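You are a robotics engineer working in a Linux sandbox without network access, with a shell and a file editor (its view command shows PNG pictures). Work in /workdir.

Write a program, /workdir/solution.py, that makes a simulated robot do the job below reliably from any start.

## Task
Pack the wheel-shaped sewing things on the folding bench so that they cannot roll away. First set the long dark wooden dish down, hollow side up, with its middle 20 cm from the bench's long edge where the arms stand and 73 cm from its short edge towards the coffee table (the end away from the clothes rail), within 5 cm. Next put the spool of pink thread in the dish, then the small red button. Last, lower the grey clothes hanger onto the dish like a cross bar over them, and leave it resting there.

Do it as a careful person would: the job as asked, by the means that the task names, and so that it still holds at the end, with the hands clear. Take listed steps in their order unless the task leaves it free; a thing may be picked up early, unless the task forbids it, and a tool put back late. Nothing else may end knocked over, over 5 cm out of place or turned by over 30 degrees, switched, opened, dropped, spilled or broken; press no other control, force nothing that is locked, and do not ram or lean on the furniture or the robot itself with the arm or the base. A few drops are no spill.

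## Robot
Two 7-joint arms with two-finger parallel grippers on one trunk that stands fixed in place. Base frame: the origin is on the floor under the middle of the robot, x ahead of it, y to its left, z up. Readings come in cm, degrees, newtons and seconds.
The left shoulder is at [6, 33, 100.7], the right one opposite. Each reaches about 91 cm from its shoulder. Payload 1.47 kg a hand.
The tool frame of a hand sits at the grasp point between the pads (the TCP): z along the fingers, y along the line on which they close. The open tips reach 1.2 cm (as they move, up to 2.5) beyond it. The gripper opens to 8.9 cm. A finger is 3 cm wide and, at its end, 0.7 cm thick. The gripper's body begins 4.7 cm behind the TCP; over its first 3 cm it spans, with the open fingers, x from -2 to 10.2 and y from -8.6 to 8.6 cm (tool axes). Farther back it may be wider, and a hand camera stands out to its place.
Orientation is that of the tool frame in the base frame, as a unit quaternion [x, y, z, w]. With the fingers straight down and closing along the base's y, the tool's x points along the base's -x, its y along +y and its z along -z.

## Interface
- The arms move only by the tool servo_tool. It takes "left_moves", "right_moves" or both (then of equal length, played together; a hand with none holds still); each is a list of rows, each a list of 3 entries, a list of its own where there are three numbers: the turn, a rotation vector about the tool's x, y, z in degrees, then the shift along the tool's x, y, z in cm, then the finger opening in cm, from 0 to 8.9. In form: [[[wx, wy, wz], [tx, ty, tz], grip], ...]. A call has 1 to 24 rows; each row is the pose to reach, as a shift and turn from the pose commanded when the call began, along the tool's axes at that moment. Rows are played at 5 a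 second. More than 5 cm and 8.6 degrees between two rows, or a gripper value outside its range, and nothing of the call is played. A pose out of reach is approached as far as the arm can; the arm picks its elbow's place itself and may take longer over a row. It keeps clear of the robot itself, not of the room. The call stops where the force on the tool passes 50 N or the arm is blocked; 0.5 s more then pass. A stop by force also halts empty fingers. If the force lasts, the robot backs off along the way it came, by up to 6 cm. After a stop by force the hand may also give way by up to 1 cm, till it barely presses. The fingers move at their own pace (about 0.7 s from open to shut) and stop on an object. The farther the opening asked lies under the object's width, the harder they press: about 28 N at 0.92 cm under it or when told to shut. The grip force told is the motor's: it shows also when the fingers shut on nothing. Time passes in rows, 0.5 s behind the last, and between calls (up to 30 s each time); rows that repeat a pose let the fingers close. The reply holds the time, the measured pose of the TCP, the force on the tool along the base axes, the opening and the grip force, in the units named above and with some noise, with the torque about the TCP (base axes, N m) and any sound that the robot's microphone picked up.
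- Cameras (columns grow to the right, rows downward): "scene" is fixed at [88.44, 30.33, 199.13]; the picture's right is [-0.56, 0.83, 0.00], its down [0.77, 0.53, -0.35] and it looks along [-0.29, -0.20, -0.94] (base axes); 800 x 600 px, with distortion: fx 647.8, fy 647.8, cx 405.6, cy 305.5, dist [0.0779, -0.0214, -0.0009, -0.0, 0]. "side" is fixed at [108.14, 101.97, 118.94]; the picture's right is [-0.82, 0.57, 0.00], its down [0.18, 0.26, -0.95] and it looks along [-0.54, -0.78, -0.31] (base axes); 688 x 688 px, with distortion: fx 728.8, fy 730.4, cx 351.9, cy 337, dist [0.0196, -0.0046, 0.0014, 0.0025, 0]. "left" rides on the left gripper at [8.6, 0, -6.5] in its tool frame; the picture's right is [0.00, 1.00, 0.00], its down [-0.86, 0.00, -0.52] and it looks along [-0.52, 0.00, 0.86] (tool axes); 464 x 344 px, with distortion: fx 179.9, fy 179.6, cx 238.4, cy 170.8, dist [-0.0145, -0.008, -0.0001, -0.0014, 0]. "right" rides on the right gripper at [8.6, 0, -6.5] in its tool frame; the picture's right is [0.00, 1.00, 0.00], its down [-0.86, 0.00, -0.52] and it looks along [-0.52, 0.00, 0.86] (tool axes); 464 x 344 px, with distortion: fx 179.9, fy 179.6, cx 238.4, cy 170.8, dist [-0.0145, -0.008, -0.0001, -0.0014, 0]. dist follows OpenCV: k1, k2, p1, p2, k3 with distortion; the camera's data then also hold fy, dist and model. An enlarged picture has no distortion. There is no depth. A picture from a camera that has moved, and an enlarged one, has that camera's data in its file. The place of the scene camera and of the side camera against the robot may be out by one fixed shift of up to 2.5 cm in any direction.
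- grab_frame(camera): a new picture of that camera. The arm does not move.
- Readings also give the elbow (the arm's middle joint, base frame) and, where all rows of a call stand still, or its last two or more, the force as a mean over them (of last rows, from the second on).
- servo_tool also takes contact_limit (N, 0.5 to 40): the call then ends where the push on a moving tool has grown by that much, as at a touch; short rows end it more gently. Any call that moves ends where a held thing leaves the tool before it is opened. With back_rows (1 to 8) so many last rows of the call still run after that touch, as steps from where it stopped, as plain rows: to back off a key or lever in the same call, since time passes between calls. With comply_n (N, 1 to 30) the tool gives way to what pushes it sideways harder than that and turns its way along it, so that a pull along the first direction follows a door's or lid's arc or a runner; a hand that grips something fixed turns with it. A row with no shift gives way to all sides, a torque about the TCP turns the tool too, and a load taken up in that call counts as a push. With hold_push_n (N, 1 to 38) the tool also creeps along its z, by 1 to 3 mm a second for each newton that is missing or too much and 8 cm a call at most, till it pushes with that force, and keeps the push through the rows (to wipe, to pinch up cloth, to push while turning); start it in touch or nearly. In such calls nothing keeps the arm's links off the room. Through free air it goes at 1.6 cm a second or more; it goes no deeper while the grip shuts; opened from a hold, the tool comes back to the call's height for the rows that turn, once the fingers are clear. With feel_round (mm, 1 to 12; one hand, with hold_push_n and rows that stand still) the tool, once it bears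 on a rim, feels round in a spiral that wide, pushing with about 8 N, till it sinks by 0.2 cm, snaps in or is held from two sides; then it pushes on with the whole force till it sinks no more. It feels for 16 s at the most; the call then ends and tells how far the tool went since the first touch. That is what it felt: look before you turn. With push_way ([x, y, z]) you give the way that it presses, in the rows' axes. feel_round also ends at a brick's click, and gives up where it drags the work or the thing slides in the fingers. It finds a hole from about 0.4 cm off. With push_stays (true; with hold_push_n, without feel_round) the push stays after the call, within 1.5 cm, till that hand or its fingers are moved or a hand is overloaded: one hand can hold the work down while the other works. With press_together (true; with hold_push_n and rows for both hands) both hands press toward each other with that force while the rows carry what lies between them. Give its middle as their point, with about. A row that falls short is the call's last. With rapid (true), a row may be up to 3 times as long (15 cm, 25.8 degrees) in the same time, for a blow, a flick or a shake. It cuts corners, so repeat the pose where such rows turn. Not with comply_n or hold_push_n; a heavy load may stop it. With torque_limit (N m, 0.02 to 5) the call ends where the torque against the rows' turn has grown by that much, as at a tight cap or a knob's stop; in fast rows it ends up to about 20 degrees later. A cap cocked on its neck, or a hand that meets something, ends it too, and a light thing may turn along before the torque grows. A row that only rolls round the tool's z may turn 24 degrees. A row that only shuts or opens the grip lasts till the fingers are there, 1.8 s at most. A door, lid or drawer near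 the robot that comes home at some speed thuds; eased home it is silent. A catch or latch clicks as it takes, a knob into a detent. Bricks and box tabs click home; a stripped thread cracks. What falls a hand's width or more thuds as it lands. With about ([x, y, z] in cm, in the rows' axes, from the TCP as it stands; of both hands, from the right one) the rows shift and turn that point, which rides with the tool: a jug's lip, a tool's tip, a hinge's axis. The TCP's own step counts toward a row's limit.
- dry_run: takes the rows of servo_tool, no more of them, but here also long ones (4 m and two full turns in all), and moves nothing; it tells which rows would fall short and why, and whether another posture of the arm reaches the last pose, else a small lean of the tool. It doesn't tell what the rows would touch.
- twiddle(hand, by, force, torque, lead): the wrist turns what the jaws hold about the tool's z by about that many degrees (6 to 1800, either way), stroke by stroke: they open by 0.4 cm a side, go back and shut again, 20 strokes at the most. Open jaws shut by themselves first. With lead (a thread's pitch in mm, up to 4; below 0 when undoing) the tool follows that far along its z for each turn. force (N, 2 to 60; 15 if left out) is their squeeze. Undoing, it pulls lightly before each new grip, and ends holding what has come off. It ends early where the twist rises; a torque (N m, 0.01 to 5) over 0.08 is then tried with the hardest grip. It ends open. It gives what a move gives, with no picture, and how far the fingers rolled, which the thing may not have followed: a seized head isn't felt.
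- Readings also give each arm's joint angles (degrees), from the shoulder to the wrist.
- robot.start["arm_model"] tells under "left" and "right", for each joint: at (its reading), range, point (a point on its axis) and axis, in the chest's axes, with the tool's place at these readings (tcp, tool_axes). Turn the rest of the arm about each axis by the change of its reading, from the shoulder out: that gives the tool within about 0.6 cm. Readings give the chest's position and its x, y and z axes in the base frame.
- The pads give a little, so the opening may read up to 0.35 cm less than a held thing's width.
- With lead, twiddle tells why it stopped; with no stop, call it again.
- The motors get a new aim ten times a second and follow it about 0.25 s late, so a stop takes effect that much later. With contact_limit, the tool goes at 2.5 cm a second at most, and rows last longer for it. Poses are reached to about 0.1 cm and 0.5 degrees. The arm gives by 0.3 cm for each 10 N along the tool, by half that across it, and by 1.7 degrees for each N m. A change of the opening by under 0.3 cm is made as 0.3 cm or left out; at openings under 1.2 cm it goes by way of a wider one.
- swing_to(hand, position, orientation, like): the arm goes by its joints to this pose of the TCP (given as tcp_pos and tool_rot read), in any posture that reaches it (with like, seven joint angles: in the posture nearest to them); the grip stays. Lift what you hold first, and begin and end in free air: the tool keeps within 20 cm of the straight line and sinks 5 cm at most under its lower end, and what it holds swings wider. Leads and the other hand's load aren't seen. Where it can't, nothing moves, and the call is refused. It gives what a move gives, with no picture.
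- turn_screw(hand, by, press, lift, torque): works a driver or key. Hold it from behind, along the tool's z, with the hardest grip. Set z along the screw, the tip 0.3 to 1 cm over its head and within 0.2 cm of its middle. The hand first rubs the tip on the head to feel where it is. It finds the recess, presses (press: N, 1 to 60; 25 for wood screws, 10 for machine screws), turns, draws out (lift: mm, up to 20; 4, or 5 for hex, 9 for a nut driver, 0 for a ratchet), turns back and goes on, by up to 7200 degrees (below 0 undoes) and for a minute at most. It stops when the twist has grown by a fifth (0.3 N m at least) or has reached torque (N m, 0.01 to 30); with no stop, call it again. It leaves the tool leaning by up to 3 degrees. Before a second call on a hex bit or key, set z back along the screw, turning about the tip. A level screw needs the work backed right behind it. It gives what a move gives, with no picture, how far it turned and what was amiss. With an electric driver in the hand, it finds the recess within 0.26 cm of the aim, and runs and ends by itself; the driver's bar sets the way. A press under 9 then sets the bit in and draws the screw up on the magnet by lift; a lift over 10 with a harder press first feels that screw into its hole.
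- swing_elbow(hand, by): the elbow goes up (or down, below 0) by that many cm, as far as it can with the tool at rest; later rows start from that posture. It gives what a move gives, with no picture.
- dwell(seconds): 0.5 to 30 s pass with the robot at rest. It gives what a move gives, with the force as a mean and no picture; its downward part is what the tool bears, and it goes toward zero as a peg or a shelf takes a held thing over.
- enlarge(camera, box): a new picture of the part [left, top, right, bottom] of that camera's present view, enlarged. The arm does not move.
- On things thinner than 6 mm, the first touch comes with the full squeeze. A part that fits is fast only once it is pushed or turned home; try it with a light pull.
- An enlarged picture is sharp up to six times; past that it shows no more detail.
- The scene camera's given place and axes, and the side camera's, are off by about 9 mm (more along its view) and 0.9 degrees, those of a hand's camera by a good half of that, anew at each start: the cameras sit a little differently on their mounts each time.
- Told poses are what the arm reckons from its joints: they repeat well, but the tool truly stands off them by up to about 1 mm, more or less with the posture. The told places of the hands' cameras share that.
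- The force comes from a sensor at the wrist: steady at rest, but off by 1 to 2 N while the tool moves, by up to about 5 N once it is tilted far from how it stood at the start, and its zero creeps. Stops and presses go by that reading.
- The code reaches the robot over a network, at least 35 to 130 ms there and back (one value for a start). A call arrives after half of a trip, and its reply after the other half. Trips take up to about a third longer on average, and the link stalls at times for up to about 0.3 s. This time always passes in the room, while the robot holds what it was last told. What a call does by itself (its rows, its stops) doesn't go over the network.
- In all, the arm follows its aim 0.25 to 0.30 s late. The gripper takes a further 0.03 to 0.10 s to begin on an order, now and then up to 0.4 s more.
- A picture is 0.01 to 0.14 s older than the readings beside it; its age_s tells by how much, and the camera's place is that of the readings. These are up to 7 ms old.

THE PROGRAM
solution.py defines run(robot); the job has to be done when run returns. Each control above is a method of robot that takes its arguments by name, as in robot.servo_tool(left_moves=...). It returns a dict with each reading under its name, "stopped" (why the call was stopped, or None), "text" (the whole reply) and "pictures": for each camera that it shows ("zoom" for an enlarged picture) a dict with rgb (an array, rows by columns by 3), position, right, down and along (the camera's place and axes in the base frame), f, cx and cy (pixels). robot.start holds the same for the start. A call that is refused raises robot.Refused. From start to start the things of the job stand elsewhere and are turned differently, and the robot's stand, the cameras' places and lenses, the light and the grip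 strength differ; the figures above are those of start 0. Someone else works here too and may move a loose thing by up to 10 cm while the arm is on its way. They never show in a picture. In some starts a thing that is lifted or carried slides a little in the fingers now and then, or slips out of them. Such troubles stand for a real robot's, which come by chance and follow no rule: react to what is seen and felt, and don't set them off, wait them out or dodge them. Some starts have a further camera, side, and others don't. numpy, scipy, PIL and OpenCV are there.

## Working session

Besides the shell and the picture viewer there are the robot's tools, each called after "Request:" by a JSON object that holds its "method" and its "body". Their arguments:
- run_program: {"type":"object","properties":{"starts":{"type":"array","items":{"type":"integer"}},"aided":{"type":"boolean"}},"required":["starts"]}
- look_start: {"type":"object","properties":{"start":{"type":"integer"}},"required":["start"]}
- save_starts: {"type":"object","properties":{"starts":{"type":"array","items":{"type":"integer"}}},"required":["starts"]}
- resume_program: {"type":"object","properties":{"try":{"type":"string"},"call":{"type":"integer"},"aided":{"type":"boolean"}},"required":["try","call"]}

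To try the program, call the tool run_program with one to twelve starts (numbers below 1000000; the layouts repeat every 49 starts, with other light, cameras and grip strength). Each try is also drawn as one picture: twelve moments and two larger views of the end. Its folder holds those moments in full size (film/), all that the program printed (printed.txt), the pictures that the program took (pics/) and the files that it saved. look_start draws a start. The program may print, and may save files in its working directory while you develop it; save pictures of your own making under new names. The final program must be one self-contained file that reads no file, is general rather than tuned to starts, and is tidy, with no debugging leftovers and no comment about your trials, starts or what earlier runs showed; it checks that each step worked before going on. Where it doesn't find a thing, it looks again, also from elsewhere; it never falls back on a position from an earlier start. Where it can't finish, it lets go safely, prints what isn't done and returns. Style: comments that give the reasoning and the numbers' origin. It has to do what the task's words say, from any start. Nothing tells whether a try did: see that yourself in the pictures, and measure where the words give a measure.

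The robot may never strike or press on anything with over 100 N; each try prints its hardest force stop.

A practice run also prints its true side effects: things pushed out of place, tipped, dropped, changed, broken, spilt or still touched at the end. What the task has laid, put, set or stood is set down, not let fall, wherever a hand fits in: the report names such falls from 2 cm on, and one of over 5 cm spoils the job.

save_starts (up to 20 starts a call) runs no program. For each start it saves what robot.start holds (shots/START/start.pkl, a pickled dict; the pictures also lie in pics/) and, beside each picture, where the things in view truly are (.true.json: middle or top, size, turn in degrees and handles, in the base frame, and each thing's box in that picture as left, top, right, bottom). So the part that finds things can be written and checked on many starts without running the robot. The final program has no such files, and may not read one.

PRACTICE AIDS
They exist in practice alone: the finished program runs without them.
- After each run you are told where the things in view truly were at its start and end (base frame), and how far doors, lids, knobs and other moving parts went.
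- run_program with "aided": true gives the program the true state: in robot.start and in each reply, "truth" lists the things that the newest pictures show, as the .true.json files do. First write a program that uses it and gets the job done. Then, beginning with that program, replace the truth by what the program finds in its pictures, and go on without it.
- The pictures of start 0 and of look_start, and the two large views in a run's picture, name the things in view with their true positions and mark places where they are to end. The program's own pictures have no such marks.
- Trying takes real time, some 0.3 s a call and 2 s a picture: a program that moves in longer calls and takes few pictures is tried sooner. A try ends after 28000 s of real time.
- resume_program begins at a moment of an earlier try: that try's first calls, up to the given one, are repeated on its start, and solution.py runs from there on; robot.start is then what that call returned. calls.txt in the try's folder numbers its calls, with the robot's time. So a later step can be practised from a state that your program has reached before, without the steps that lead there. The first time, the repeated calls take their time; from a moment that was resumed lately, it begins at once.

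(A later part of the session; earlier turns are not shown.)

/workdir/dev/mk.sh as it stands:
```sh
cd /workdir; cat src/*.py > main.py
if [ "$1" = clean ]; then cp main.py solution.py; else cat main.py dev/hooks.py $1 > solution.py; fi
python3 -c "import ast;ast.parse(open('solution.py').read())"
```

```bash
cd /workdir && cat src/b_vision.py
```

```text
# ------------------------------------------------------------------ seeing

class View:
    """A hand camera's picture, with the hand's pose and the maps drawn from its colours."""

    def __init__(self, picture, tool, width):
        self.rgb, self.tool, self.width = picture["rgb"].astype(np.float32), tool, width
        axes = np.c_[picture["right"], picture["down"], picture["along"]]
        self.told = self.camera = Pose(picture["position"], Rotation.from_matrix(axes).as_matrix())
        self.focal = np.array([picture["f"], picture.get("fy", picture["f"])])
        self.centre = np.array([picture["cx"], picture["cy"]])
        self.distortion = np.array(picture.get("dist", np.zeros(5)), float)
        self.maps = {}

    def develop(self, mount, wood):
        """Correct the camera's pose by `mount` and sort the colours against that of the wood.

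        Divided by the bench's colour, the wood is (1, 1, 1) under any light or colour cast.
        Red over green is then about 3 for the button, 1.6 for the thread and under 1 for
        anything white or grey; blue over green is 1.1 for the button and 1.4 for the thread.
        The dish is a quarter as bright as the wood, a shadow on the wood half as bright.
        """
        self.camera = self.tool @ mount @ self.tool.inverse() @ self.told
        r, g, b = cv2.split(cv2.GaussianBlur(self.rgb, (0, 0), 0.7) / np.float32(wood))
        # The added constants keep the grain of dark places from counting as colour.
        rosy, bluish = (r - g) / (r + g + 0.3), (b - g) / (b + g + 0.15)
        # A coloured patch ends at half its own peak, so that glare does not change its size.
        peak = np.maximum(cv2.dilate(rosy, np.ones((5, 5), np.uint8)), 0.01)
        coloured = ramp(rosy / peak, 0.35, 0.65) * ramp(peak, 0.07, 0.12)
        # The dish is faintly red, so in the dark only the button's strong red counts.
        coloured *= np.maximum(ramp(r, 0.25, 0.35), ramp(peak, 0.16, 0.22))
        deep_red = ramp(peak - np.maximum(bluish, 0), 0.12, 0.24)
        self.maps = {
            "light": r,
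            "dark": ramp(r, 0.55, 0.35),
            "grey": b - r,
            "bluish": bluish,
            "wood": ramp(abs(bluish), 0.09, 0.05) * ramp(abs(rosy), 0.09, 0.05) * ramp(r, 0.35, 0.45),
            "red": coloured * (0.7 + 0.3 * deep_red),
            "pink": coloured * (1 - 0.6 * deep_red),
            "white": ramp(rosy, 0.05, 0.0) * ramp(bluish, 0.05, 0.1) * ramp(g, 0.4, 0.55),
        }
        fingers = [self.tool(corners(box) * [1, side, 1]) for box in hand_boxes(self.width)[:4] for side in (1, -1)]
        self.maps = self.without(fingers).maps
        return self

    def without(self, bodies):
        """A copy that is blind where the bodies, each a set of points, show."""
        hidden = np.zeros(self.rgb.shape[:2], np.uint8)
        for points in bodies:
            cv2.fillConvexPoly(hidden, cv2.convexHull(np.int32(np.rint(self.project(points, limit=np.inf)))), 1)
        hidden = cv2.dilate(hidden, np.ones((5, 5), np.uint8)) > 0
        view = copy.copy(self)
        view.maps = {name: np.where(hidden, np.nan, values) for name, values in self.maps.items()}
        return view

    def project(self, points, limit=3.5):
        """Pixels of points; far off the picture where the lens model no longer holds."""
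        local = self.camera.inverse()(points)
        x, y = (local[..., i] / np.maximum(local[..., 2], 0.5) for i in (0, 1))
        rr = x * x + y * y
        k1, k2, p1, p2, k3 = self.distortion
        capped = np.minimum(rr, 3.5)
        radial = 1 + capped * (k1 + capped * (k2 + capped * k3))
        pixels = np.stack([x * radial + 2 * p1 * x * y + p2 * (rr + 2 * x * x),
                           y * radial + 2 * p2 * x * y + p1 * (rr + 2 * y * y)], -1)
        return np.where((rr < limit)[..., None], pixels * self.focal + self.centre, -1e3)

    def hit(self, pixel, height):
        """Where the ray through a pixel comes down to a height."""
        matrix = np.r_[np.c_[np.diag(self.focal), self.centre], [UP]]
        ray = self.camera.R @ np.r_[cv2.undistortPoints(np.array([[pixel]], float), matrix, self.distortion).ravel(), 1]
        return self.camera.p + ray * (height - self.camera.p[2]) / min(ray[2], -0.01)

    def scale(self, points):
        """Pixels to the cm at these points."""
        return self.focal[0] / np.maximum(self.camera.inverse()(points)[..., 2], 1)

    def read(self, name, pixels):
        """A map's values at pixels; NaN off the picture and behind the fingers."""
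        return ndimage.map_coordinates(self.maps[name], [pixels[..., 1], pixels[..., 0]], order=1, cval=np.nan)

    def normals(self, pose, shape):
        """Pixels of an outline, and the way from its dark to its light side at each."""
        pixels = self.project(pose(shape.points))
        along = self.project(pose(shape.points + 0.05 * shape.tangents)) - pixels + 1e-9
        return pixels, unit(np.c_[along[:, 1], -along[:, 0]])

    def seek(self, pose, shape, reach, rod):
        """Look up to `reach` cm to both sides of an outline for the edge or rod it stands for.

        Gives the pixels found, their normals, which points are in sight and which were found.
        """
        pixels, normals = self.normals(pose, shape)
        scale = self.scale(pose(shape.points))[:, None]
        steps = np.linspace(-1, 1, 41)
        offsets = steps * np.maximum(reach * scale, 1.5)

        def profile(name, aside):
            return self.read(name, pixels[:, None] + (offsets + aside)[..., None] * normals[:, None])

        if rod:
            wide = ROD_RADIUS * scale
            middle = (profile("grey", -0.5 * wide) + profile("grey", 0.5 * wide)) / 2
            response = middle - np.maximum(profile("grey", -1.5 * wide - 1.5), profile("grey", 1.5 * wide + 1.5))
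        else:
            inner = profile("light", -1.2)
            response = (profile("light", 1.2) - inner) * ramp(inner, 0.85, 0.6)
        in_sight = ~np.isnan(response[:, len(steps) // 2])
        response = np.nan_to_num(response) * (1 - 0.25 * steps ** 2)  # of two alike, take the nearer
        best, each = response.argmax(1), np.arange(len(pixels))
        found = in_sight & (response[each, best] > 0.06) & (abs(steps[best]) < 1)
        return pixels + offsets[each, best, None] * normals, normals, in_sight, found


def snap(views, pose, shape, freedom, reaches, rod=False):
    """Pull an outline onto the pictures; gives its pose and the share of it that was met.

    `freedom` is how far each of three shifts and three turns may be expected to be off.
    """
    freedom, x = np.array(freedom, float), np.zeros(6)
    for reach in reaches:
        sought = [view.seek(pose.nudged(x * freedom), shape, reach, rod) for view in views]

        def misses(x):
            points = pose.nudged(x * freedom)(shape.points)
            return np.concatenate([((view.project(points) - pixels) * normals).sum(1)[found] / view.scale(points)[found]
                                   for view, (pixels, normals, _, found) in zip(views, sought)])

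        x = least_squares(lambda x: np.r_[misses(x) / (0.25 * reach), 0.5 * x], x, loss="cauchy", max_nfev=25).x
    in_sight = sum(entry[2].sum() for entry in sought)
    return pose.nudged(x * freedom), (abs(misses(x)) < 0.6 * reaches[-1]).sum() / max(in_sight, 30)


def wood_colour(views):
    """The bench is the warmest large patch in sight: far more red than blue."""
    pixels = np.concatenate([view.rgb[::3, ::3].reshape(-1, 3) for view in views])
    warmth = pixels[:, 0] - pixels[:, 2]
    return np.median(pixels[warmth > 0.75 * np.percentile(warmth, 92)], axis=0)


def camera_mount(views, wood):
    """How the camera sits off its told place, from where the open fingers show in its pictures.

    Only the fingers stay dark in every picture. They fix the camera's shift and its roll;
    what is left of its pitch and yaw matters little for things that are near the fingers.
    """
    first = views[0]
    brightest = np.max([cv2.GaussianBlur(view.rgb[..., 0], (0, 0), 0.7) for view in views], axis=0) / wood[0]
    first.camera, first.maps = first.tool.inverse() @ first.told, {"light": brightest}
    normals = first.normals(Pose(), FINGERS)[1]
    grid = np.arange(-2.1, 2.11, 0.15)  # some four times the mount's stated error
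    shifts = np.stack(np.meshgrid(grid, grid, grid), -1).reshape(-1, 3)
    pixels = first.project(FINGERS.points + shifts[:, None])
    outer, inner = (np.log(np.clip(first.read("light", pixels + 2.5 * way * normals), 0.1, 0.7)) for way in (1, -1))
    shift = shifts[np.nan_to_num(outer - inner).mean(1).argmax()]
    # In the camera's own axes the roll is the turn about z.
    camera = first.camera
    first.camera = Pose()
    fingers, met = snap([first], camera.inverse() @ Pose(shift), FINGERS, (0.5, 0.5, 0.5, 0, 0, 1), (0.25, 0.15, 0.1))
    if met < 0.4:
        raise DeadEnd("a hand camera does not show its own fingers")
    return (camera @ fingers).inverse()


class Chart:
    """A grid over the ground that the arms can reach, for maps as seen from straight above."""

    CELL = 0.5

    def __init__(self, cell=CELL):
        self.cell = cell
        self.xy = np.stack(np.meshgrid(np.arange(30, 105, cell), np.arange(-95, 95, cell), indexing="ij"), -1)

    def points(self, height):
        return np.dstack([self.xy, np.full(self.xy.shape[:2], height)])

    def layers(self, views, name, height):
        return np.array([view.read(name, view.project(self.points(height))) for view in views], np.float32)

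    def merged(self, views, name, height):
        layers = self.layers(views, name, height)
        return np.nansum(layers, 0) / np.maximum(np.isfinite(layers).sum(0, dtype=np.float32), 1)

    def sweep(self, stencils, yaws, allowed=True):
        """The highest sum of the stencils (map, points, weights), with its place and yaw."""
        best = (-np.inf, None, None)
        half = int(max(np.linalg.norm(points, axis=1).max() for _, points, _ in stencils) / self.cell) + 1
        for yaw in yaws:
            total = 0
            for values, points, weights in stencils:
                kernel = np.zeros((2 * half + 1,) * 2, np.float32)
                cells = np.rint(level((0, 0, 0), yaw)(points)[:, :2] / self.cell).astype(int) + half
                np.add.at(kernel, tuple(cells.T), weights)
                total = total + cv2.filter2D(values, -1, kernel, borderType=cv2.BORDER_CONSTANT)
            cell = np.unravel_index(np.where(allowed, total, -np.inf).argmax(), total.shape)
            if total[cell] > best[0]:
                best = (total[cell], self.xy[cell], yaw)
        return best


CHART = Chart()


def bench_height(views):
    """The height at which the pictures, laid onto a level plane, agree best with each other."""
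    chart = Chart(1.0)

    def agreement(height):
        layers = chart.layers(views, "wood", height)
        detail = layers - ndimage.uniform_filter(np.nan_to_num(layers), (1, 7, 7))
        whole = ndimage.minimum_filter(np.isfinite(layers), (1, 7, 7))
        detail = np.where(whole, detail, 0).reshape(len(views), -1)
        products = detail @ detail.T
        return (products.sum() - products.trace()) / (products.trace() + 1e-6)

    rough = max(np.arange(55, 98, 1.5), key=agreement)  # from a low table to the arms' shoulders
    return max(rough + np.arange(-1.5, 1.6, 0.25), key=agreement)


class Bench:
    """The bench top: a frame at the corner that the task measures from, and its bare wood.

    The arms stand at the long edge, which has the clothes rail to their left; so the short
    edge toward the coffee table is the one to their right.
    """

    def __init__(self, views, height):
        edge, contrast = self.long_edge(views, height)
        end, step = self.short_edge(views, edge)
        self.frame, self.height, self.plain = edge @ Pose(end * Y), height, contrast > 0.25 and step > 0.025
        self.on_top = self.margin(CHART.points(height)) > 0
        self.note_bare_wood(views)

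    @staticmethod
    def long_edge(views, height):
        """The step up to the wood from the darker or bluer carpet, along a metre before the robot."""
        light, bluish, wood = (CHART.merged(views, name, height) for name in ("light", "bluish", "wood"))
        top = ramp(light, 0.5, 0.9) * ramp(bluish, 0.07, 0.02) * wood
        points = np.array([(x, y, 0) for x in (0, 0.5, 1, -0.5, -1, -1.5) for y in range(-50, 51)])
        weights = np.where(points[:, 0] < 0, -2, 2) / len(points)
        contrast, xy, yaw = CHART.sweep([(top, points, weights)], np.arange(-10, 10.1, 0.5), CHART.xy[..., 1] == 0)
        return level(np.r_[xy[0] - CHART.cell / 2, 0, height], yaw), contrast

    @staticmethod
    def short_edge(views, edge):
        """How far along the long edge the wood ends, and the step in colour there.

        Beyond that end the carpet can be as bright as the wood, but it is some 0.06 bluer.
        Only the front 24 cm are looked at, for laundry lies behind them.
        """
        along = np.arange(0, -110, -0.25)
        strip = edge(np.stack(np.meshgrid(np.arange(2, 24, 0.5), along, [0.0]), -1).reshape(len(along), -1, 3))
        seen = np.ma.masked_invalid(np.hstack([view.read("bluish", view.project(strip)) for view in views]))
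        colour = np.ma.median(seen, axis=1).filled(0.03)
        end = np.cumsum(np.clip(0.03 - colour, -0.02, 0.02)).argmax()
        before, beyond = colour[max(end - 24, 0):end + 1], colour[end:end + 24]
        return along[end], np.median(beyond) - max(np.median(before), 0.01)

    def margin(self, points):
        """How far points lie inside the two edges."""
        return self.frame.inverse()(points)[..., :2].min(-1)

    def is_covered(self, point):
        """Whether something broad lies within 2 cm, a finger's reach from its middle."""
        return self.covered[np.linalg.norm(CHART.xy - point[:2], axis=-1) < 2].any()

    def note_bare_wood(self, views):
        # A spot is bare if any camera sees wood there: the others may see glare or be blocked.
        bare = np.nan_to_num(CHART.layers(views, "wood", self.height)).max(0) > 0.4
        self.room = ndimage.distance_transform_edt(ndimage.median_filter(bare, 3) & self.on_top) * CHART.cell
        # What is wider than 4 cm is laundry or the dish, not one of the small or thin things.
        self.covered = ndimage.binary_opening(~bare, np.ones((9, 9))) & self.on_top


def sweep_for_dish(views, bench):
    """A dark boat shape with lighter ground round it; its rim lies at several heights."""
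    outward = np.cross(UP, DISH_RIM.tangents)
    stencils = []
    for low, high in ((0, 5), (5, 7.5), (7.5, 10)):
        band = (DISH_RIM.points[:, 2] > low) & (DISH_RIM.points[:, 2] <= high)
        rim, out = DISH_RIM.points[band], 1.5 * outward[band]
        dark = CHART.merged(views, "dark", bench.height + rim[:, 2].mean())
        stencils.append((dark, np.r_[rim - out, rim + out], np.repeat([1.0, -0.7], len(rim))))
    _, xy, yaw = CHART.sweep(stencils, range(0, 180, 3), bench.on_top)
    return level(np.r_[xy, bench.height], yaw)


def sweep_for_hanger(views, bench, height):
    """Thin grey lines in the hanger's shape."""
    rods = cv2.morphologyEx(CHART.merged(views, "grey", height), cv2.MORPH_TOPHAT, np.ones((5, 5), np.uint8))
    rods = cv2.GaussianBlur(np.minimum(rods, 0.15), (0, 0), 1.2)
    _, xy, yaw = CHART.sweep([(rods, HANGER_RODS.points - HANGER_MIDDLE, 1.0)], range(0, 360, 3), bench.on_top)
    return level(np.r_[xy, height], yaw) @ Pose(-HANGER_MIDDLE)


class Patch:
    """A small square of a view round a spot, in which a drawn thing is held against the picture."""

    SIZE, SPAN = 72, 10.0  # pixels, and the cm they cover: over twice the spool's length

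    def __init__(self, view, point, colour):
        self.view, self.zoom = view, self.SIZE / self.SPAN / view.scale(point)
        self.origin = view.project(point) - self.SIZE / 2 / self.zoom
        pixels = self.origin + np.dstack(np.meshgrid(*[np.arange(self.SIZE)] * 2)) / self.zoom
        coloured, white = view.read(colour, pixels), view.read("white", pixels)
        self.in_sight = np.isfinite(coloured)
        self.coloured, self.white = np.nan_to_num(coloured), np.nan_to_num(white)
        # Glare, carpet and cloth are white too; only what stands out from the square counts.
        self.white = np.maximum(self.white - self.white.sum() / max(self.in_sight.sum(), 1), 0)

    def match(self, pose, discs):
        """Near 1 where the discs, drawn from far to near, cover just their own colours."""
        canvas = np.zeros((self.SIZE, self.SIZE, 3), np.uint8)
        eye = pose.inverse()(self.view.camera.p)[2]
        for radius, low, high, white in sorted(discs, key=lambda disc: -abs(disc[1] + disc[2] - 2 * eye)):
            rims = pose(np.r_[radius * CIRCLE + low * UP, radius * CIRCLE + high * UP])
            pixels = np.clip((self.view.project(rims) - self.origin) * self.zoom, -500, 500)
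            cv2.fillConvexPoly(canvas, cv2.convexHull(np.int32(16 * pixels)),
                               (0, 255, 0) if white else (255, 0, 0), cv2.LINE_AA, 4)
        coloured, white = (canvas[..., i] / 255 * self.in_sight for i in (0, 1))
        met = (coloured * self.coloured + white * self.white).sum()
        unexplained = (self.coloured * (1 - coloured)).sum()
        return met / max(coloured.sum() + white.sum() + unexplained, 0.6 * canvas.sum() / 255, 1)


def blobs(view, colour):
    """The middles of the four largest patches of a colour, as pixels."""
    _, _, stats, centres = cv2.connectedComponentsWithStats(np.uint8(view.maps[colour] > 0.5))
    areas = stats[1:, cv2.CC_STAT_AREA]
    return [centres[1 + i] for i in np.argsort(-areas)[:4] if areas[i] >= 4]


def climb(score, steps):
    """The arguments near zero at which a score is highest, and that score."""
    simplex = np.r_[[np.zeros(len(steps))], np.eye(len(steps))]
    result = minimize(lambda x: -score(x * steps), simplex[0], method="Nelder-Mead",
                      options={"initial_simplex": simplex, "xatol": 0.04, "fatol": 0.003, "maxfev": 120})
    return result.x * steps, -result.fun
```

```bash
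cd /workdir && sh dev/mk.sh && ls runs | tail -5 && cat dev/lg.sh && ls dev
```

```text
014_start19
014_start20
014_start22
014_start4
014_start9
# usage: lg.sh run start from to  -> log without home/overview noise
f=/workdir/runs/$(printf %03d $1)_start$2/log.txt
awk -v a=${3:-0} -v b=${4:-9999} '{ if ($1 ~ /^#/) n=substr($1,2)+0; if (n>=a && n<=b) print }' $f | grep -v -E 'tilt 22 |pic (left|right)' | sed -e 's/stopped in row \([0-9]*\) (.* hand): the force on the tool.*/TOUCH@\1/' | cut -c1-210
b1.py
b2.py
c0.npy
c0.pkl
cal.py
cal2.py
col.py
dishfit.py
e1.py
e2.py
e3.py
e4.py
f1.py
fing.py
fm.npy
g1.py
hfit.py
hooks.py
ik.py
lg.sh
m1.png
m2.png
mk.sh
mont.py
off.py
sim.py
summ.py
t1.py
v1.py
v2.py
v3.py
x1.py
xlib.py
```

Request:
{"method": "run_program", "body": {"starts": [14,15,23,25,27,28,29,30,31,32,34,35], "aided": true}}

```text
start 14: the program ran to its end; ended at 335 s after 174 calls; force stops 0; side effects: none; picture: runs/015_start14/film.png
truly, at the start (base frame, cm): wooden dish middle [70.2, 28.8, 80.6], turned -81.0 degrees; front of the bench top [65.0, 0.0, 76.0], turned -90.0 degrees; thread spool middle [66.4, -5.5, 78.1], turned -40.0 degrees; button middle [57.4, 4.6, 76.2], turned -97.0 degrees; clothes hanger middle [59.2, -40.0, 76.4], turned -90.0 degrees
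truly, at the end (base frame, cm): wooden dish middle [72.4, 7.7, 80.6], turned -91.0 degrees; front of the bench top [65.0, 0.0, 76.0], turned -90.0 degrees; thread spool middle [72.3, 7.5, 80.3], turned -44.0 degrees; button middle [73.2, 4.9, 78.5], turned -91.0 degrees; clothes hanger middle [72.5, 10.2, 81.2], turned 178.0 degrees
s b [the fingers did not close on the button] D S B H => Done

start 15: the program ran to its end; ended at 261 s after 133 calls; force stops 0; side effects: none; picture: runs/015_start15/film.png
truly, at the start (base frame, cm): wooden dish middle [61.6, 37.8, 80.6], turned -80.0 degrees; front of the bench top [60.0, 0.0, 76.0], turned -90.0 degrees; thread spool middle [61.4, -9.4, 78.1], turned 76.0 degrees; button middle [51.6, -5.1, 76.2], turned 12.0 degrees; clothes hanger middle [54.2, -40.0, 76.4], turned -90.0 degrees
truly, at the end (base frame, cm): wooden dish middle [68.6, 6.8, 80.6], turned -87.0 degrees; front of the bench top [60.0, 0.0, 76.0], turned -90.0 degrees; thread spool middle [68.6, 6.9, 80.3], turned 78.0 degrees; button middle [68.2, 4.7, 78.4], turned 56.0 degrees; clothes hanger middle [68.5, 10.1, 81.2], turned -176.0 degrees
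s D S B H => Done

start 23: the program ran to its end; ended at 228 s after 115 calls; force stops 0; side effects: none; picture: runs/015_start23/film.png
truly, at the start (base frame, cm): wooden dish middle [69.8, 54.3, 80.6], turned 88.0 degrees; front of the bench top [65.0, 0.0, 76.0], turned -90.0 degrees; thread spool middle [57.0, -3.5, 78.1], turned -146.0 degrees; button middle [58.0, 23.0, 76.2], turned -90.0 degrees; clothes hanger middle [59.2, -40.0, 76.4], turned -90.0 degrees
truly, at the end (base frame, cm): wooden dish middle [72.9, 6.8, 80.6], turned 91.0 degrees; front of the bench top [65.0, 0.0, 76.0], turned -90.0 degrees; thread spool middle [73.1, 6.7, 80.3], turned -144.0 degrees; button middle [73.6, 4.0, 78.5], turned -11.0 degrees; clothes hanger middle [72.8, 9.5, 81.2], turned -180.0 degrees
D S B H => Done

start 25: the program ran to its end; ended at 477 s after 242 calls; force stops 0; side effects: none; picture: runs/015_start25/film.png
truly, at the start (base frame, cm): wooden dish middle [69.1, 40.7, 80.6], turned -81.0 degrees; front of the bench top [65.0, 0.0, 76.0], turned -90.0 degrees; thread spool middle [55.0, -10.3, 78.1], turned -35.0 degrees; button middle [61.0, 2.5, 76.2], turned 122.0 degrees; clothes hanger middle [59.2, -40.0, 76.4], turned -90.0 degrees
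truly, at the end (base frame, cm): wooden dish middle [71.7, 7.4, 80.6], turned -89.0 degrees; front of the bench top [65.0, 0.0, 76.0], turned -90.0 degrees; thread spool middle [71.7, 7.6, 80.3], turned -15.0 degrees; button middle [72.0, 5.2, 78.4], turned -165.0 degrees; clothes hanger middle [71.8, 10.1, 81.2], turned -179.0 degrees
D S B [the fingers did not close on the button] s d b D S B H => Done

start 27: the program ran to its end; ended at 259 s after 133 calls; force stops 0; side effects: none; picture: runs/015_start27/film.png
truly, at the start (base frame, cm): wooden dish middle [75.8, 28.8, 80.6], turned -89.0 degrees; front of the bench top [70.0, 0.0, 76.0], turned -90.0 degrees; thread spool middle [74.6, -2.3, 78.1], turned -105.0 degrees; button middle [65.9, 2.9, 76.2], turned 170.0 degrees; clothes hanger middle [64.2, -40.0, 76.4], turned -90.0 degrees
truly, at the end (base frame, cm): wooden dish middle [77.3, 7.1, 80.6], turned -87.0 degrees; front of the bench top [70.0, 0.0, 76.0], turned -90.0 degrees; thread spool middle [77.3, 7.0, 80.3], turned -102.0 degrees; button middle [78.0, 4.5, 78.5], turned -139.0 degrees; clothes hanger middle [77.1, 10.1, 81.2], turned -177.0 degrees
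s D S B H => Done

start 28: the program ran to its end; ended at 286 s after 154 calls; force stops 0; side effects: none; picture: runs/015_start28/film.png
truly, at the start (base frame, cm): wooden dish middle [66.8, 37.9, 80.6], turned 98.0 degrees; front of the bench top [60.0, 5.0, 76.0], turned -90.0 degrees; thread spool middle [63.2, 8.9, 78.1], turned 159.0 degrees; button middle [53.0, 30.4, 76.2], turned -90.0 degrees; clothes hanger middle [54.2, -35.0, 76.4], turned -90.0 degrees
truly, at the end (base frame, cm): wooden dish middle [67.4, 12.7, 80.6], turned 92.0 degrees; front of the bench top [60.0, 5.0, 76.0], turned -90.0 degrees; thread spool middle [67.3, 12.7, 80.3], turned 175.0 degrees; button middle [67.6, 10.1, 78.5], turned -80.0 degrees; clothes hanger middle [67.4, 15.3, 81.2], turned -178.0 degrees; guest towel middle [83.5, -40.8, 76.8], its own corners [[79.7, -22.8, 76.5], [75.8, -51.7, 76.3], [87.1, -58.4, 76.3], [91.3, -29.8, 77.7]], 41% lying open
s b D S B H => Done

start 29: the program ran to its end; ended at 297 s after 154 calls; force stops 0; side effects: none; picture: runs/015_start29/film.png
truly, at the start (base frame, cm): wooden dish middle [65.0, 43.6, 80.6], turned 91.0 degrees; front of the bench top [70.0, 0.0, 76.0], turned -90.0 degrees; thread spool middle [80.8, 3.5, 78.1], turned 115.0 degrees; button middle [72.5, 7.7, 76.2], turned -31.0 degrees; clothes hanger middle [64.2, -40.0, 76.4], turned -90.0 degrees
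truly, at the end (base frame, cm): wooden dish middle [76.8, 7.4, 80.6], turned 88.0 degrees; front of the bench top [70.0, 0.0, 76.0], turned -90.0 degrees; thread spool middle [76.8, 7.2, 80.3], turned 81.0 degrees; button middle [77.1, 4.4, 78.5], turned 33.0 degrees; clothes hanger middle [76.9, 10.1, 81.2], turned 177.0 degrees
s b D S B H => Done

start 30: the program ran to its end; ended at 305 s after 161 calls; force stops 0; side effects: none; picture: runs/015_start30/film.png
truly, at the start (base frame, cm): wooden dish middle [71.8, 30.3, 80.6], turned -96.0 degrees; front of the bench top [65.0, -5.0, 76.0], turned -90.0 degrees; thread spool middle [55.2, -6.2, 78.1], turned -86.0 degrees; button middle [65.3, -2.8, 76.2], turned -146.0 degrees; clothes hanger middle [59.2, -45.0, 76.4], turned -90.0 degrees
truly, at the end (base frame, cm): wooden dish middle [71.7, 2.4, 80.6], turned -88.0 degrees; front of the bench top [65.0, -5.0, 76.0], turned -90.0 degrees; thread spool middle [71.7, 2.2, 80.3], turned -72.0 degrees; button middle [72.7, -0.3, 78.5], turned -86.0 degrees; clothes hanger middle [71.7, 5.1, 81.2], turned -178.0 degrees
b D [the thing has left the fingers] D S B H => Done

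start 31: the program ran to its end; ended at 218 s after 113 calls; force stops 0; side effects: none; picture: runs/015_start31/film.png
truly, at the start (base frame, cm): wooden dish middle [62.8, 20.3, 80.6], turned -96.0 degrees; front of the bench top [65.0, 0.0, 76.0], turned -90.0 degrees; thread spool middle [60.3, -5.0, 78.1], turned 87.0 degrees; button middle [56.2, -7.0, 76.2], turned -41.0 degrees; clothes hanger middle [59.2, -40.0, 76.4], turned -90.0 degrees
truly, at the end (base frame, cm): wooden dish middle [72.2, 7.0, 80.6], turned -88.0 degrees; front of the bench top [65.0, 0.0, 76.0], turned -90.0 degrees; thread spool middle [72.2, 7.2, 80.3], turned 88.0 degrees; button middle [72.8, 5.0, 78.4], turned -10.0 degrees; clothes hanger middle [72.1, 9.9, 81.2], turned -178.0 degrees
D S B H => Done

start 32: the program ran to its end; ended at 293 s after 154 calls; force stops 0; side effects: none; picture: runs/015_start32/film.png
truly, at the start (base frame, cm): wooden dish middle [70.5, 43.5, 80.6], turned -72.0 degrees; front of the bench top [70.0, 0.0, 76.0], turned -90.0 degrees; thread spool middle [78.1, -1.9, 78.1], turned -6.0 degrees; button middle [65.2, 4.9, 76.2], turned 65.0 degrees; clothes hanger middle [64.2, -40.0, 76.4], turned -90.0 degrees
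truly, at the end (base frame, cm): wooden dish middle [76.7, 7.2, 80.6], turned -89.0 degrees; front of the bench top [70.0, 0.0, 76.0], turned -90.0 degrees; thread spool middle [76.7, 7.0, 80.3], turned 9.0 degrees; button middle [77.1, 3.5, 78.6], turned 135.0 degrees; clothes hanger middle [76.6, 10.1, 81.2], turned -179.0 degrees
s b D S B H => Done

start 34: the program ran to its end; ended at 301 s after 156 calls; force stops 0; side effects: none; picture: runs/015_start34/film.png
truly, at the start (base frame, cm): wooden dish middle [69.8, 28.5, 80.6], turned 73.0 degrees; front of the bench top [65.0, -5.0, 76.0], turned -90.0 degrees; thread spool middle [55.1, -0.4, 78.1], turned 159.0 degrees; button middle [64.1, -1.5, 76.2], turned 95.0 degrees; clothes hanger middle [59.2, -45.0, 76.4], turned -90.0 degrees
truly, at the end (base frame, cm): wooden dish middle [72.6, 2.6, 80.6], turned 89.0 degrees; front of the bench top [65.0, -5.0, 76.0], turned -90.0 degrees; thread spool middle [72.6, 2.5, 80.3], turned 177.0 degrees; button middle [72.6, -0.2, 78.5], turned 38.0 degrees; clothes hanger middle [72.7, 5.5, 81.2], turned 179.0 degrees
s b D S B H => Done

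start 35: the program ran to its end; ended at 415 s after 209 calls; force stops 0; side effects: none; picture: runs/015_start35/film.png
truly, at the start (base frame, cm): wooden dish middle [68.1, 28.3, 80.6], turned -88.0 degrees; front of the bench top [60.0, -5.0, 76.0], turned -90.0 degrees; thread spool middle [54.9, -12.9, 78.1], turned -60.0 degrees; button middle [59.1, -6.6, 76.2], turned 15.0 degrees; clothes hanger middle [54.2, -45.0, 76.4], turned -90.0 degrees
truly, at the end (base frame, cm): wooden dish middle [67.4, 2.6, 80.6], turned -89.0 degrees; front of the bench top [60.0, -5.0, 76.0], turned -90.0 degrees; thread spool middle [67.7, 2.6, 80.2], turned -55.0 degrees; button middle [67.7, 0.1, 78.5], turned 117.0 degrees; clothes hanger middle [67.4, 7.7, 81.4], turned -179.0 degrees
b D S B H h H H => Done
```

```bash
cd /workdir && sh dev/lg.sh 15 25 60 135
```

```text
    snap 102 met 0.80 shift [0.5, 0.44]
    snap 108 met 0.99 shift [0.16, 0.06]
FOUND (2.6s)
  dish [71.45, 7.72, 76.11] yaw 92.6 | err [-0.25, 0.12] z 80.6 yaw -87.0 tilt 0
  spool [71.62, 7.78, 80.36] yaw 0.0 ON sc 1.88 | err [-0.18, 0.28] z 80.3 yaw -18.0 tilt 3
  button [60.93, 2.91, 76.31] yaw 0.0 sc 0.95 | err [-0.07, 0.41] z 76.2 yaw 122.0 tilt 0
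  hanger [58.84, -39.64, 76.46] yaw 90.1 tilt 0.0 raised False | err [-0.36, 0.36] z 76.4 yaw -90.0 tilt 90
PLAN (0.3s) button left cost 40 from [60.93, 2.91, 78.56] yaw -15 tilt 0 to [71.66, 2.97, 81.25] yaw -87 tilt 10 on True
   #66 t132.9 swing left [60.95, 2.83, 96.11] yaw -15 tilt 0 F[0.4, -0.3, 0.0] w8.89 q[28, 32, 1, 74, -1, 74, 14] 
   #67 t135.4 servo left [60.85, 2.96, 84.55] yaw -15 tilt 0 F[0.1, -0.1, 0.0] w3.65 q[28, 37, 1, 85, 0, 58, 14] 
  CHECK button [61.08, 2.45, 76.31] yaw 0.0 sc 0.73 | err [0.08, -0.05] z 76.2 yaw 122.0 tilt 0
   #69 t136.9 servo left [61.12, 2.44, 84.61] yaw -15 tilt 0 F[0.2, -0.2, -0.1] w3.65 q[28, 38, 1, 84, -1, 58, 15] 
      ~~ button [61.0, 2.5, 76.2] yaw 122.0 tilt 0 -> [66.1, 4.1, 76.2] yaw 121.0 tilt 0
   #70 t142.0 servo left [60.98, 2.48, 78.49] yaw -15 tilt 0 F[0.0, 0.1, 0.6] w3.65 q[28, 43, 1, 86, -1, 51, 15] TOUCH@23
   #71 t143.5 servo left [60.99, 2.47, 78.5] yaw -15 tilt 0 F[0.1, 0.0, 0.2] w3.65 q[28, 43, 1, 86, -1, 51, 15] 
   #72 t144.7 servo left [60.99, 2.43, 78.56] yaw -15 tilt 0 F[0.5, -0.3, 1.2] w1.18 q[28, 43, 1, 86, -1, 51, 14] 
   #73 t146.2 servo left [60.99, 2.43, 78.55] yaw -15 tilt 0 F[0.2, -0.3, 0.0] w3.76 q[28, 43, 1, 86, -1, 51, 14] 
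   #74 t148.4 servo left [61.03, 2.46, 84.55] yaw -15 tilt 0 F[0.3, 0.0, 0.1] w3.76 q[28, 38, 1, 84, -1, 58, 14] 
   #75 t150.5 servo left [61.04, 2.47, 96.08] yaw -15 tilt 0 F[0.4, -0.1, -0.3] w3.76 q[28, 33, 2, 73, -1, 74, 14] 
Looking again: the fingers did not close on the button.
   #76 t151.9 servo left [61.03, 2.47, 96.08] yaw -15 tilt 0 F[0.3, -0.2, 0.0] w8.85 q[28, 33, 2, 73, -1, 74, 14] 
    snap 102 met 0.84 shift [0.22, 2.52]
    snap 108 met 0.97 shift [0.14, 0.03]
FOUND (1.6s)
  dish [71.45, 7.72, 76.11] yaw 92.5 | err [-0.25, 0.12] z 80.6 yaw -87.0 tilt 0
  spool [71.63, 7.77, 80.36] yaw 0.0 ON sc 1.91 | err [-0.17, 0.27] z 80.3 yaw -18.0 tilt 3
  button [65.77, 4.34, 76.31] yaw 0.0 sc 0.56 | err [-0.33, 0.24] z 76.2 yaw 121.0 tilt 0
  hanger [58.86, -39.59, 76.46] yaw 90.0 tilt 0.0 raised False | err [-0.34, 0.41] z 76.4 yaw -90.0 tilt 90
PLAN (3.2s) spool right cost 10 from [70.91, 7.35, 81.81] yaw 30 tilt 20 to [61.28, -5.42, 79.7] yaw 30 tilt 20 on False
   #83 t164.6 swing right [70.05, 6.96, 95.93] yaw 30 tilt 20 F[0.5, 0.7, 0.0] w8.85 q[31, 46, 2, 58, -2, 56, 3] 
   #84 t167.7 servo right [70.93, 7.25, 87.97] yaw 30 tilt 20 F[0.6, 0.6, 0.1] w4.64 q[31, 52, 2, 61, -3, 47, 3] 
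  CHECK spool [71.74, 7.6, 80.36] yaw 0.0 ON sc 0.71 | err [-0.06, 0.1] z 80.3 yaw -18.0 tilt 3
   #86 t169.4 servo right [70.95, 7.16, 87.84] yaw 30 tilt 20 F[0.6, 0.6, 0.4] w4.64 q[31, 52, 2, 62, -3, 47, 3] 
   #87 t174.3 servo right [71.03, 7.22, 81.83] yaw 29 tilt 20 F[0.6, 0.4, 0.1] w4.64 q[31, 56, 1, 63, -3, 41, 4] 
   #88 t176.3 servo right [71.02, 7.22, 81.83] yaw 29 tilt 20 F[0.7, 0.3, -0.1] w2.74 q[31, 56, 1, 63, -3, 41, 4] 
   #89 t178.2 servo right [71.03, 7.22, 84.25] yaw 29 tilt 20 F[0.5, 0.4, 0.0] w2.74 q[31, 54, 2, 62, -3, 44, 4] held [0.24, 0.14, 1.73] tilt 4 
   #90 t181.2 servo right [61.34, -5.44, 85.29] yaw 29 tilt 20 F[0.7, 0.7, -0.3] w2.74 q[23, 25, 3, 111, 0, 24, -3] held [0.28, 0.08, 1.68] tilt 4 
   #91 t182.7 servo right [61.23, -5.37, 85.28] yaw 29 tilt 20 F[0.5, 0.6, 0.0] w2.74 q[23, 24, 3, 112, 0, 24, -3] held [0.22, 0.15, 1.76] tilt 4 
   #92 t188.1 servo right [61.29, -5.37, 80.53] yaw 29 tilt 20 F[0.7, 0.7, -0.2] w2.74 q[23, 30, 3, 112, -1, 18, -3] held [0.27, 0.17, 1.72] tilt 4 
   #93 t190.0 servo right [61.32, -5.34, 79.78] yaw 29 tilt 20 F[0.4, 0.3, 0.2] w2.74 q[23, 31, 3, 112, -1, 17, -3] held [0.27, 0.09, 1.77] tilt 4 TOUCH@6
      ~~ thread spool [62.1, -5.0, 78.2] yaw -17.0 tilt 4 -> [62.1, -5.2, 78.1] yaw -17.0 tilt 0
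   #94 t191.2 servo right [61.32, -5.34, 79.78] yaw 29 tilt 20 F[0.5, 0.2, 0.0] w4.6 q[23, 31, 3, 112, -1, 17, -3] 
   #95 t193.5 servo right [61.29, -5.4, 85.79] yaw 29 tilt 20 F[0.4, 0.3, 0.1] w4.6 q[23, 24, 4, 111, -1, 25, -3] 
   #96 t195.7 servo right [61.25, -5.46, 96.1] yaw 29 tilt 20 F[0.6, 0.2, -0.2] w4.6 q[22, 15, 4, 105, 0, 40, -3] 
   #97 t197.1 servo right [61.26, -5.46, 96.08] yaw 29 tilt 20 F[0.6, 0.2, 0.0] w8.89 q[22, 16, 4, 105, 0, 40, -3] 
    snap 102 met 0.82 shift [0.29, 0.4]
    snap 108 met 0.98 shift [0.11, 0.02]
FOUND (1.3s)
  dish [71.42, 7.78, 76.11] yaw 92.6 | err [-0.28, 0.18] z 80.6 yaw -87.0 tilt 0
  spool [61.9, -4.78, 78.26] yaw 0.0 sc 2.20 | err [-0.2, 0.42] z 78.1 yaw -17.0 tilt 0
  button [65.71, 4.29, 76.31] yaw 0.0 sc 0.58 | err [-0.39, 0.19] z 76.2 yaw 121.0 tilt 0
  hanger [58.82, -39.58, 76.46] yaw 90.0 tilt 0.0 raised False | err [-0.38, 0.42] z 76.4 yaw -90.0 tilt 90
PLAN (1.0s) dish left cost 30 from [65.82, 7.52, 79.91] yaw 93 tilt 60 to [64.15, 32.75, 79.91] yaw 90 tilt 60 on False
   #104 t208.2 swing left [65.46, 7.74, 99.64] yaw -0 tilt 25 F[0.2, 0.2, 0.2] w8.85 q[24, 18, 1, 98, -16, 43, 36] 
    snap 102 met 0.91 shift [0.4, 0.26]
  CHECK dish [71.82, 7.78, 76.11] yaw 92.3 | err [0.12, 0.18] z 80.6 yaw -87.0 tilt 0
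   #106 t211.0 swing left [61.89, 7.39, 96.13] yaw 93 tilt 60 F[-0.2, 0.3, 0.2] w8.85 q[45, 26, 0, 114, 80, -41, 42] 
   #107 t213.6 servo left [61.91, 7.38, 82.38] yaw 92 tilt 60 F[-0.3, 0.3, -0.1] w2.74 q[41, 44, 2, 117, 56, -49, 71] 
    snap 102 met 0.98 shift [0.53, 0.3]
  CHECK dish [71.41, 7.44, 76.11] yaw 92.6 | err [-0.29, -0.16] z 80.6 yaw -87.0 tilt 0
   #111 t218.6 servo left [61.9, 7.4, 82.4] yaw 92 tilt 60 F[-0.4, 0.3, -0.1] w2.74 q[41, 44, 2, 117, 56, -49, 71] 
   #112 t222.6 servo left [66.25, 7.49, 79.93] yaw 93 tilt 60 F[-0.3, 0.3, 0.0] w2.74 q[39, 51, 0, 107, 55, -46, 69] 
      ~~ wooden dish [71.7, 7.6, 80.6] yaw -87.0 tilt 0 -> [72.1, 7.6, 80.9] yaw -87.0 tilt 4
   #113 t223.8 servo left [66.33, 7.44, 80.14] yaw 92 tilt 61 F[1.3, -0.6, 2.6] w0.91 q[39, 52, 0, 107, 54, -47, 70] 
   #114 t226.3 servo left [66.26, 7.52, 83.42] yaw 93 tilt 72 F[-0.1, 0.4, -3.1] w0.91 q[40, 53, -1, 108, 49, -58, 75] held [-0.1, 3.07, 5.25] tilt 1 
   #115 t230.1 servo left [64.33, 32.72, 83.57] yaw 90 tilt 73 F[-0.4, 0.2, -3.0] w0.91 q[11, 46, -12, 134, 1, -72, 98] held [-0.02, 3.0, 5.22] tilt 0 
   #116 t232.6 servo left [64.23, 32.6, 83.66] yaw 90 tilt 61 F[-0.3, 0.3, -3.0] w0.91 q[11, 35, -12, 138, -2, -54, 98] held [-0.01, 3.11, 5.22] tilt 11 
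   #117 t235.6 servo left [64.29, 32.62, 80.26] yaw 90 tilt 62 F[-1.0, -0.1, 0.1] w0.91 q[10, 42, -11, 135, -2, -59, 98] held [0.08, 3.37, 4.9] tilt 5 
      ~~ wooden dish [70.2, 32.7, 80.9] yaw -88.0 tilt 5 -> [69.8, 32.6, 80.6] yaw -88.0 tilt 0
   #118 t236.9 servo left [64.3, 32.61, 80.19] yaw 90 tilt 61 F[-0.2, 0.2, -0.1] w2.7 q[11, 42, -11, 135, -1, -58, 98] 
   #119 t238.9 servo left [59.85, 32.66, 82.55] yaw 90 tilt 61 F[-0.1, 0.3, -0.1] w2.7 q[13, 35, -13, 146, -2, -61, 98] 
   #120 t241.2 servo left [59.82, 32.6, 96.15] yaw 90 tilt 61 F[-0.3, 0.4, -0.1] w2.7 q[15, 4, -14, 152, 1, -37, 90] 
   #121 t243.0 servo left [59.83, 32.59, 96.13] yaw 90 tilt 61 F[-0.3, 0.4, 0.1] w8.89 q[15, 4, -14, 152, 1, -37, 90] 
    snap 102 met 0.63 shift [0.43, 1.19]
    snap 108 met 0.97 shift [0.14, 0.0]
FOUND (1.3s)
  dish [69.88, 32.59, 76.11] yaw 91.8 | err [0.08, -0.01] z 80.6 yaw -88.0 tilt 0
  spool [61.86, -4.81, 78.26] yaw 0.0 sc 2.19 | err [-0.24, 0.39] z 78.1 yaw -17.0 tilt 0
  button [65.81, 4.49, 76.31] yaw 0.0 sc 1.48 | err [-0.29, 0.39] z 76.2 yaw 121.0 tilt 0
  hanger [58.84, -39.61, 76.46] yaw 90.0 tilt 0.0 raised False | err [-0.36, 0.39] z 76.4 yaw -90.0 tilt 90
PLAN (1.4s) button left cost 7 from [65.81, 4.49, 78.56] yaw -90 tilt 0 to [60.0, 1.0, 78.56] yaw -60 tilt 0 on False
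   #128 t256.0 swing left [65.81, 4.4, 96.07] yaw -90 tilt 0 F[-0.2, -0.2, -0.2] w8.89 q[25, 42, 2, 57, -1, 81, -64] 
   #129 t258.6 servo left [65.79, 4.59, 84.55] yaw -90 tilt 0 F[0.1, -0.1, 0.2] w3.69 q[24, 45, 2, 71, -2, 63, -64] 
  CHECK button [66.2, 4.15, 76.31] yaw 0.0 sc 0.74 | err [0.1, 0.05] z 76.2 yaw 121.0 tilt 0
   #131 t260.2 servo left [66.24, 4.11, 84.61] yaw -90 tilt 0 F[0.0, 0.0, 0.1] w3.69 q[24, 47, 2, 69, -2, 64, -64] 
   #132 t265.4 servo left [66.26, 4.14, 78.48] yaw -90 tilt 0 F[-0.1, 0.4, 1.0] w3.69 q[24, 51, 2, 71, -2, 58, -63] TOUCH@23
   #133 t266.8 servo left [66.26, 4.14, 78.48] yaw -90 tilt 0 F[-0.1, 0.3, 0.6] w3.69 q[24, 52, 2, 71, -2, 58, -63] 
   #134 t268.3 servo left [66.14, 4.12, 78.57] yaw -90 tilt 0 F[0.0, 0.2, 1.0] w2.17 q[24, 51, 2, 71, -2, 58, -63] 
   #135 t269.7 servo left [66.19, 4.17, 79.34] yaw -90 tilt 0 F[0.0, 0.0, -0.1] w2.17 q[24, 50, 2, 71, -2, 59, -63] held [0.08, -0.01, 2.34] tilt 0 
```

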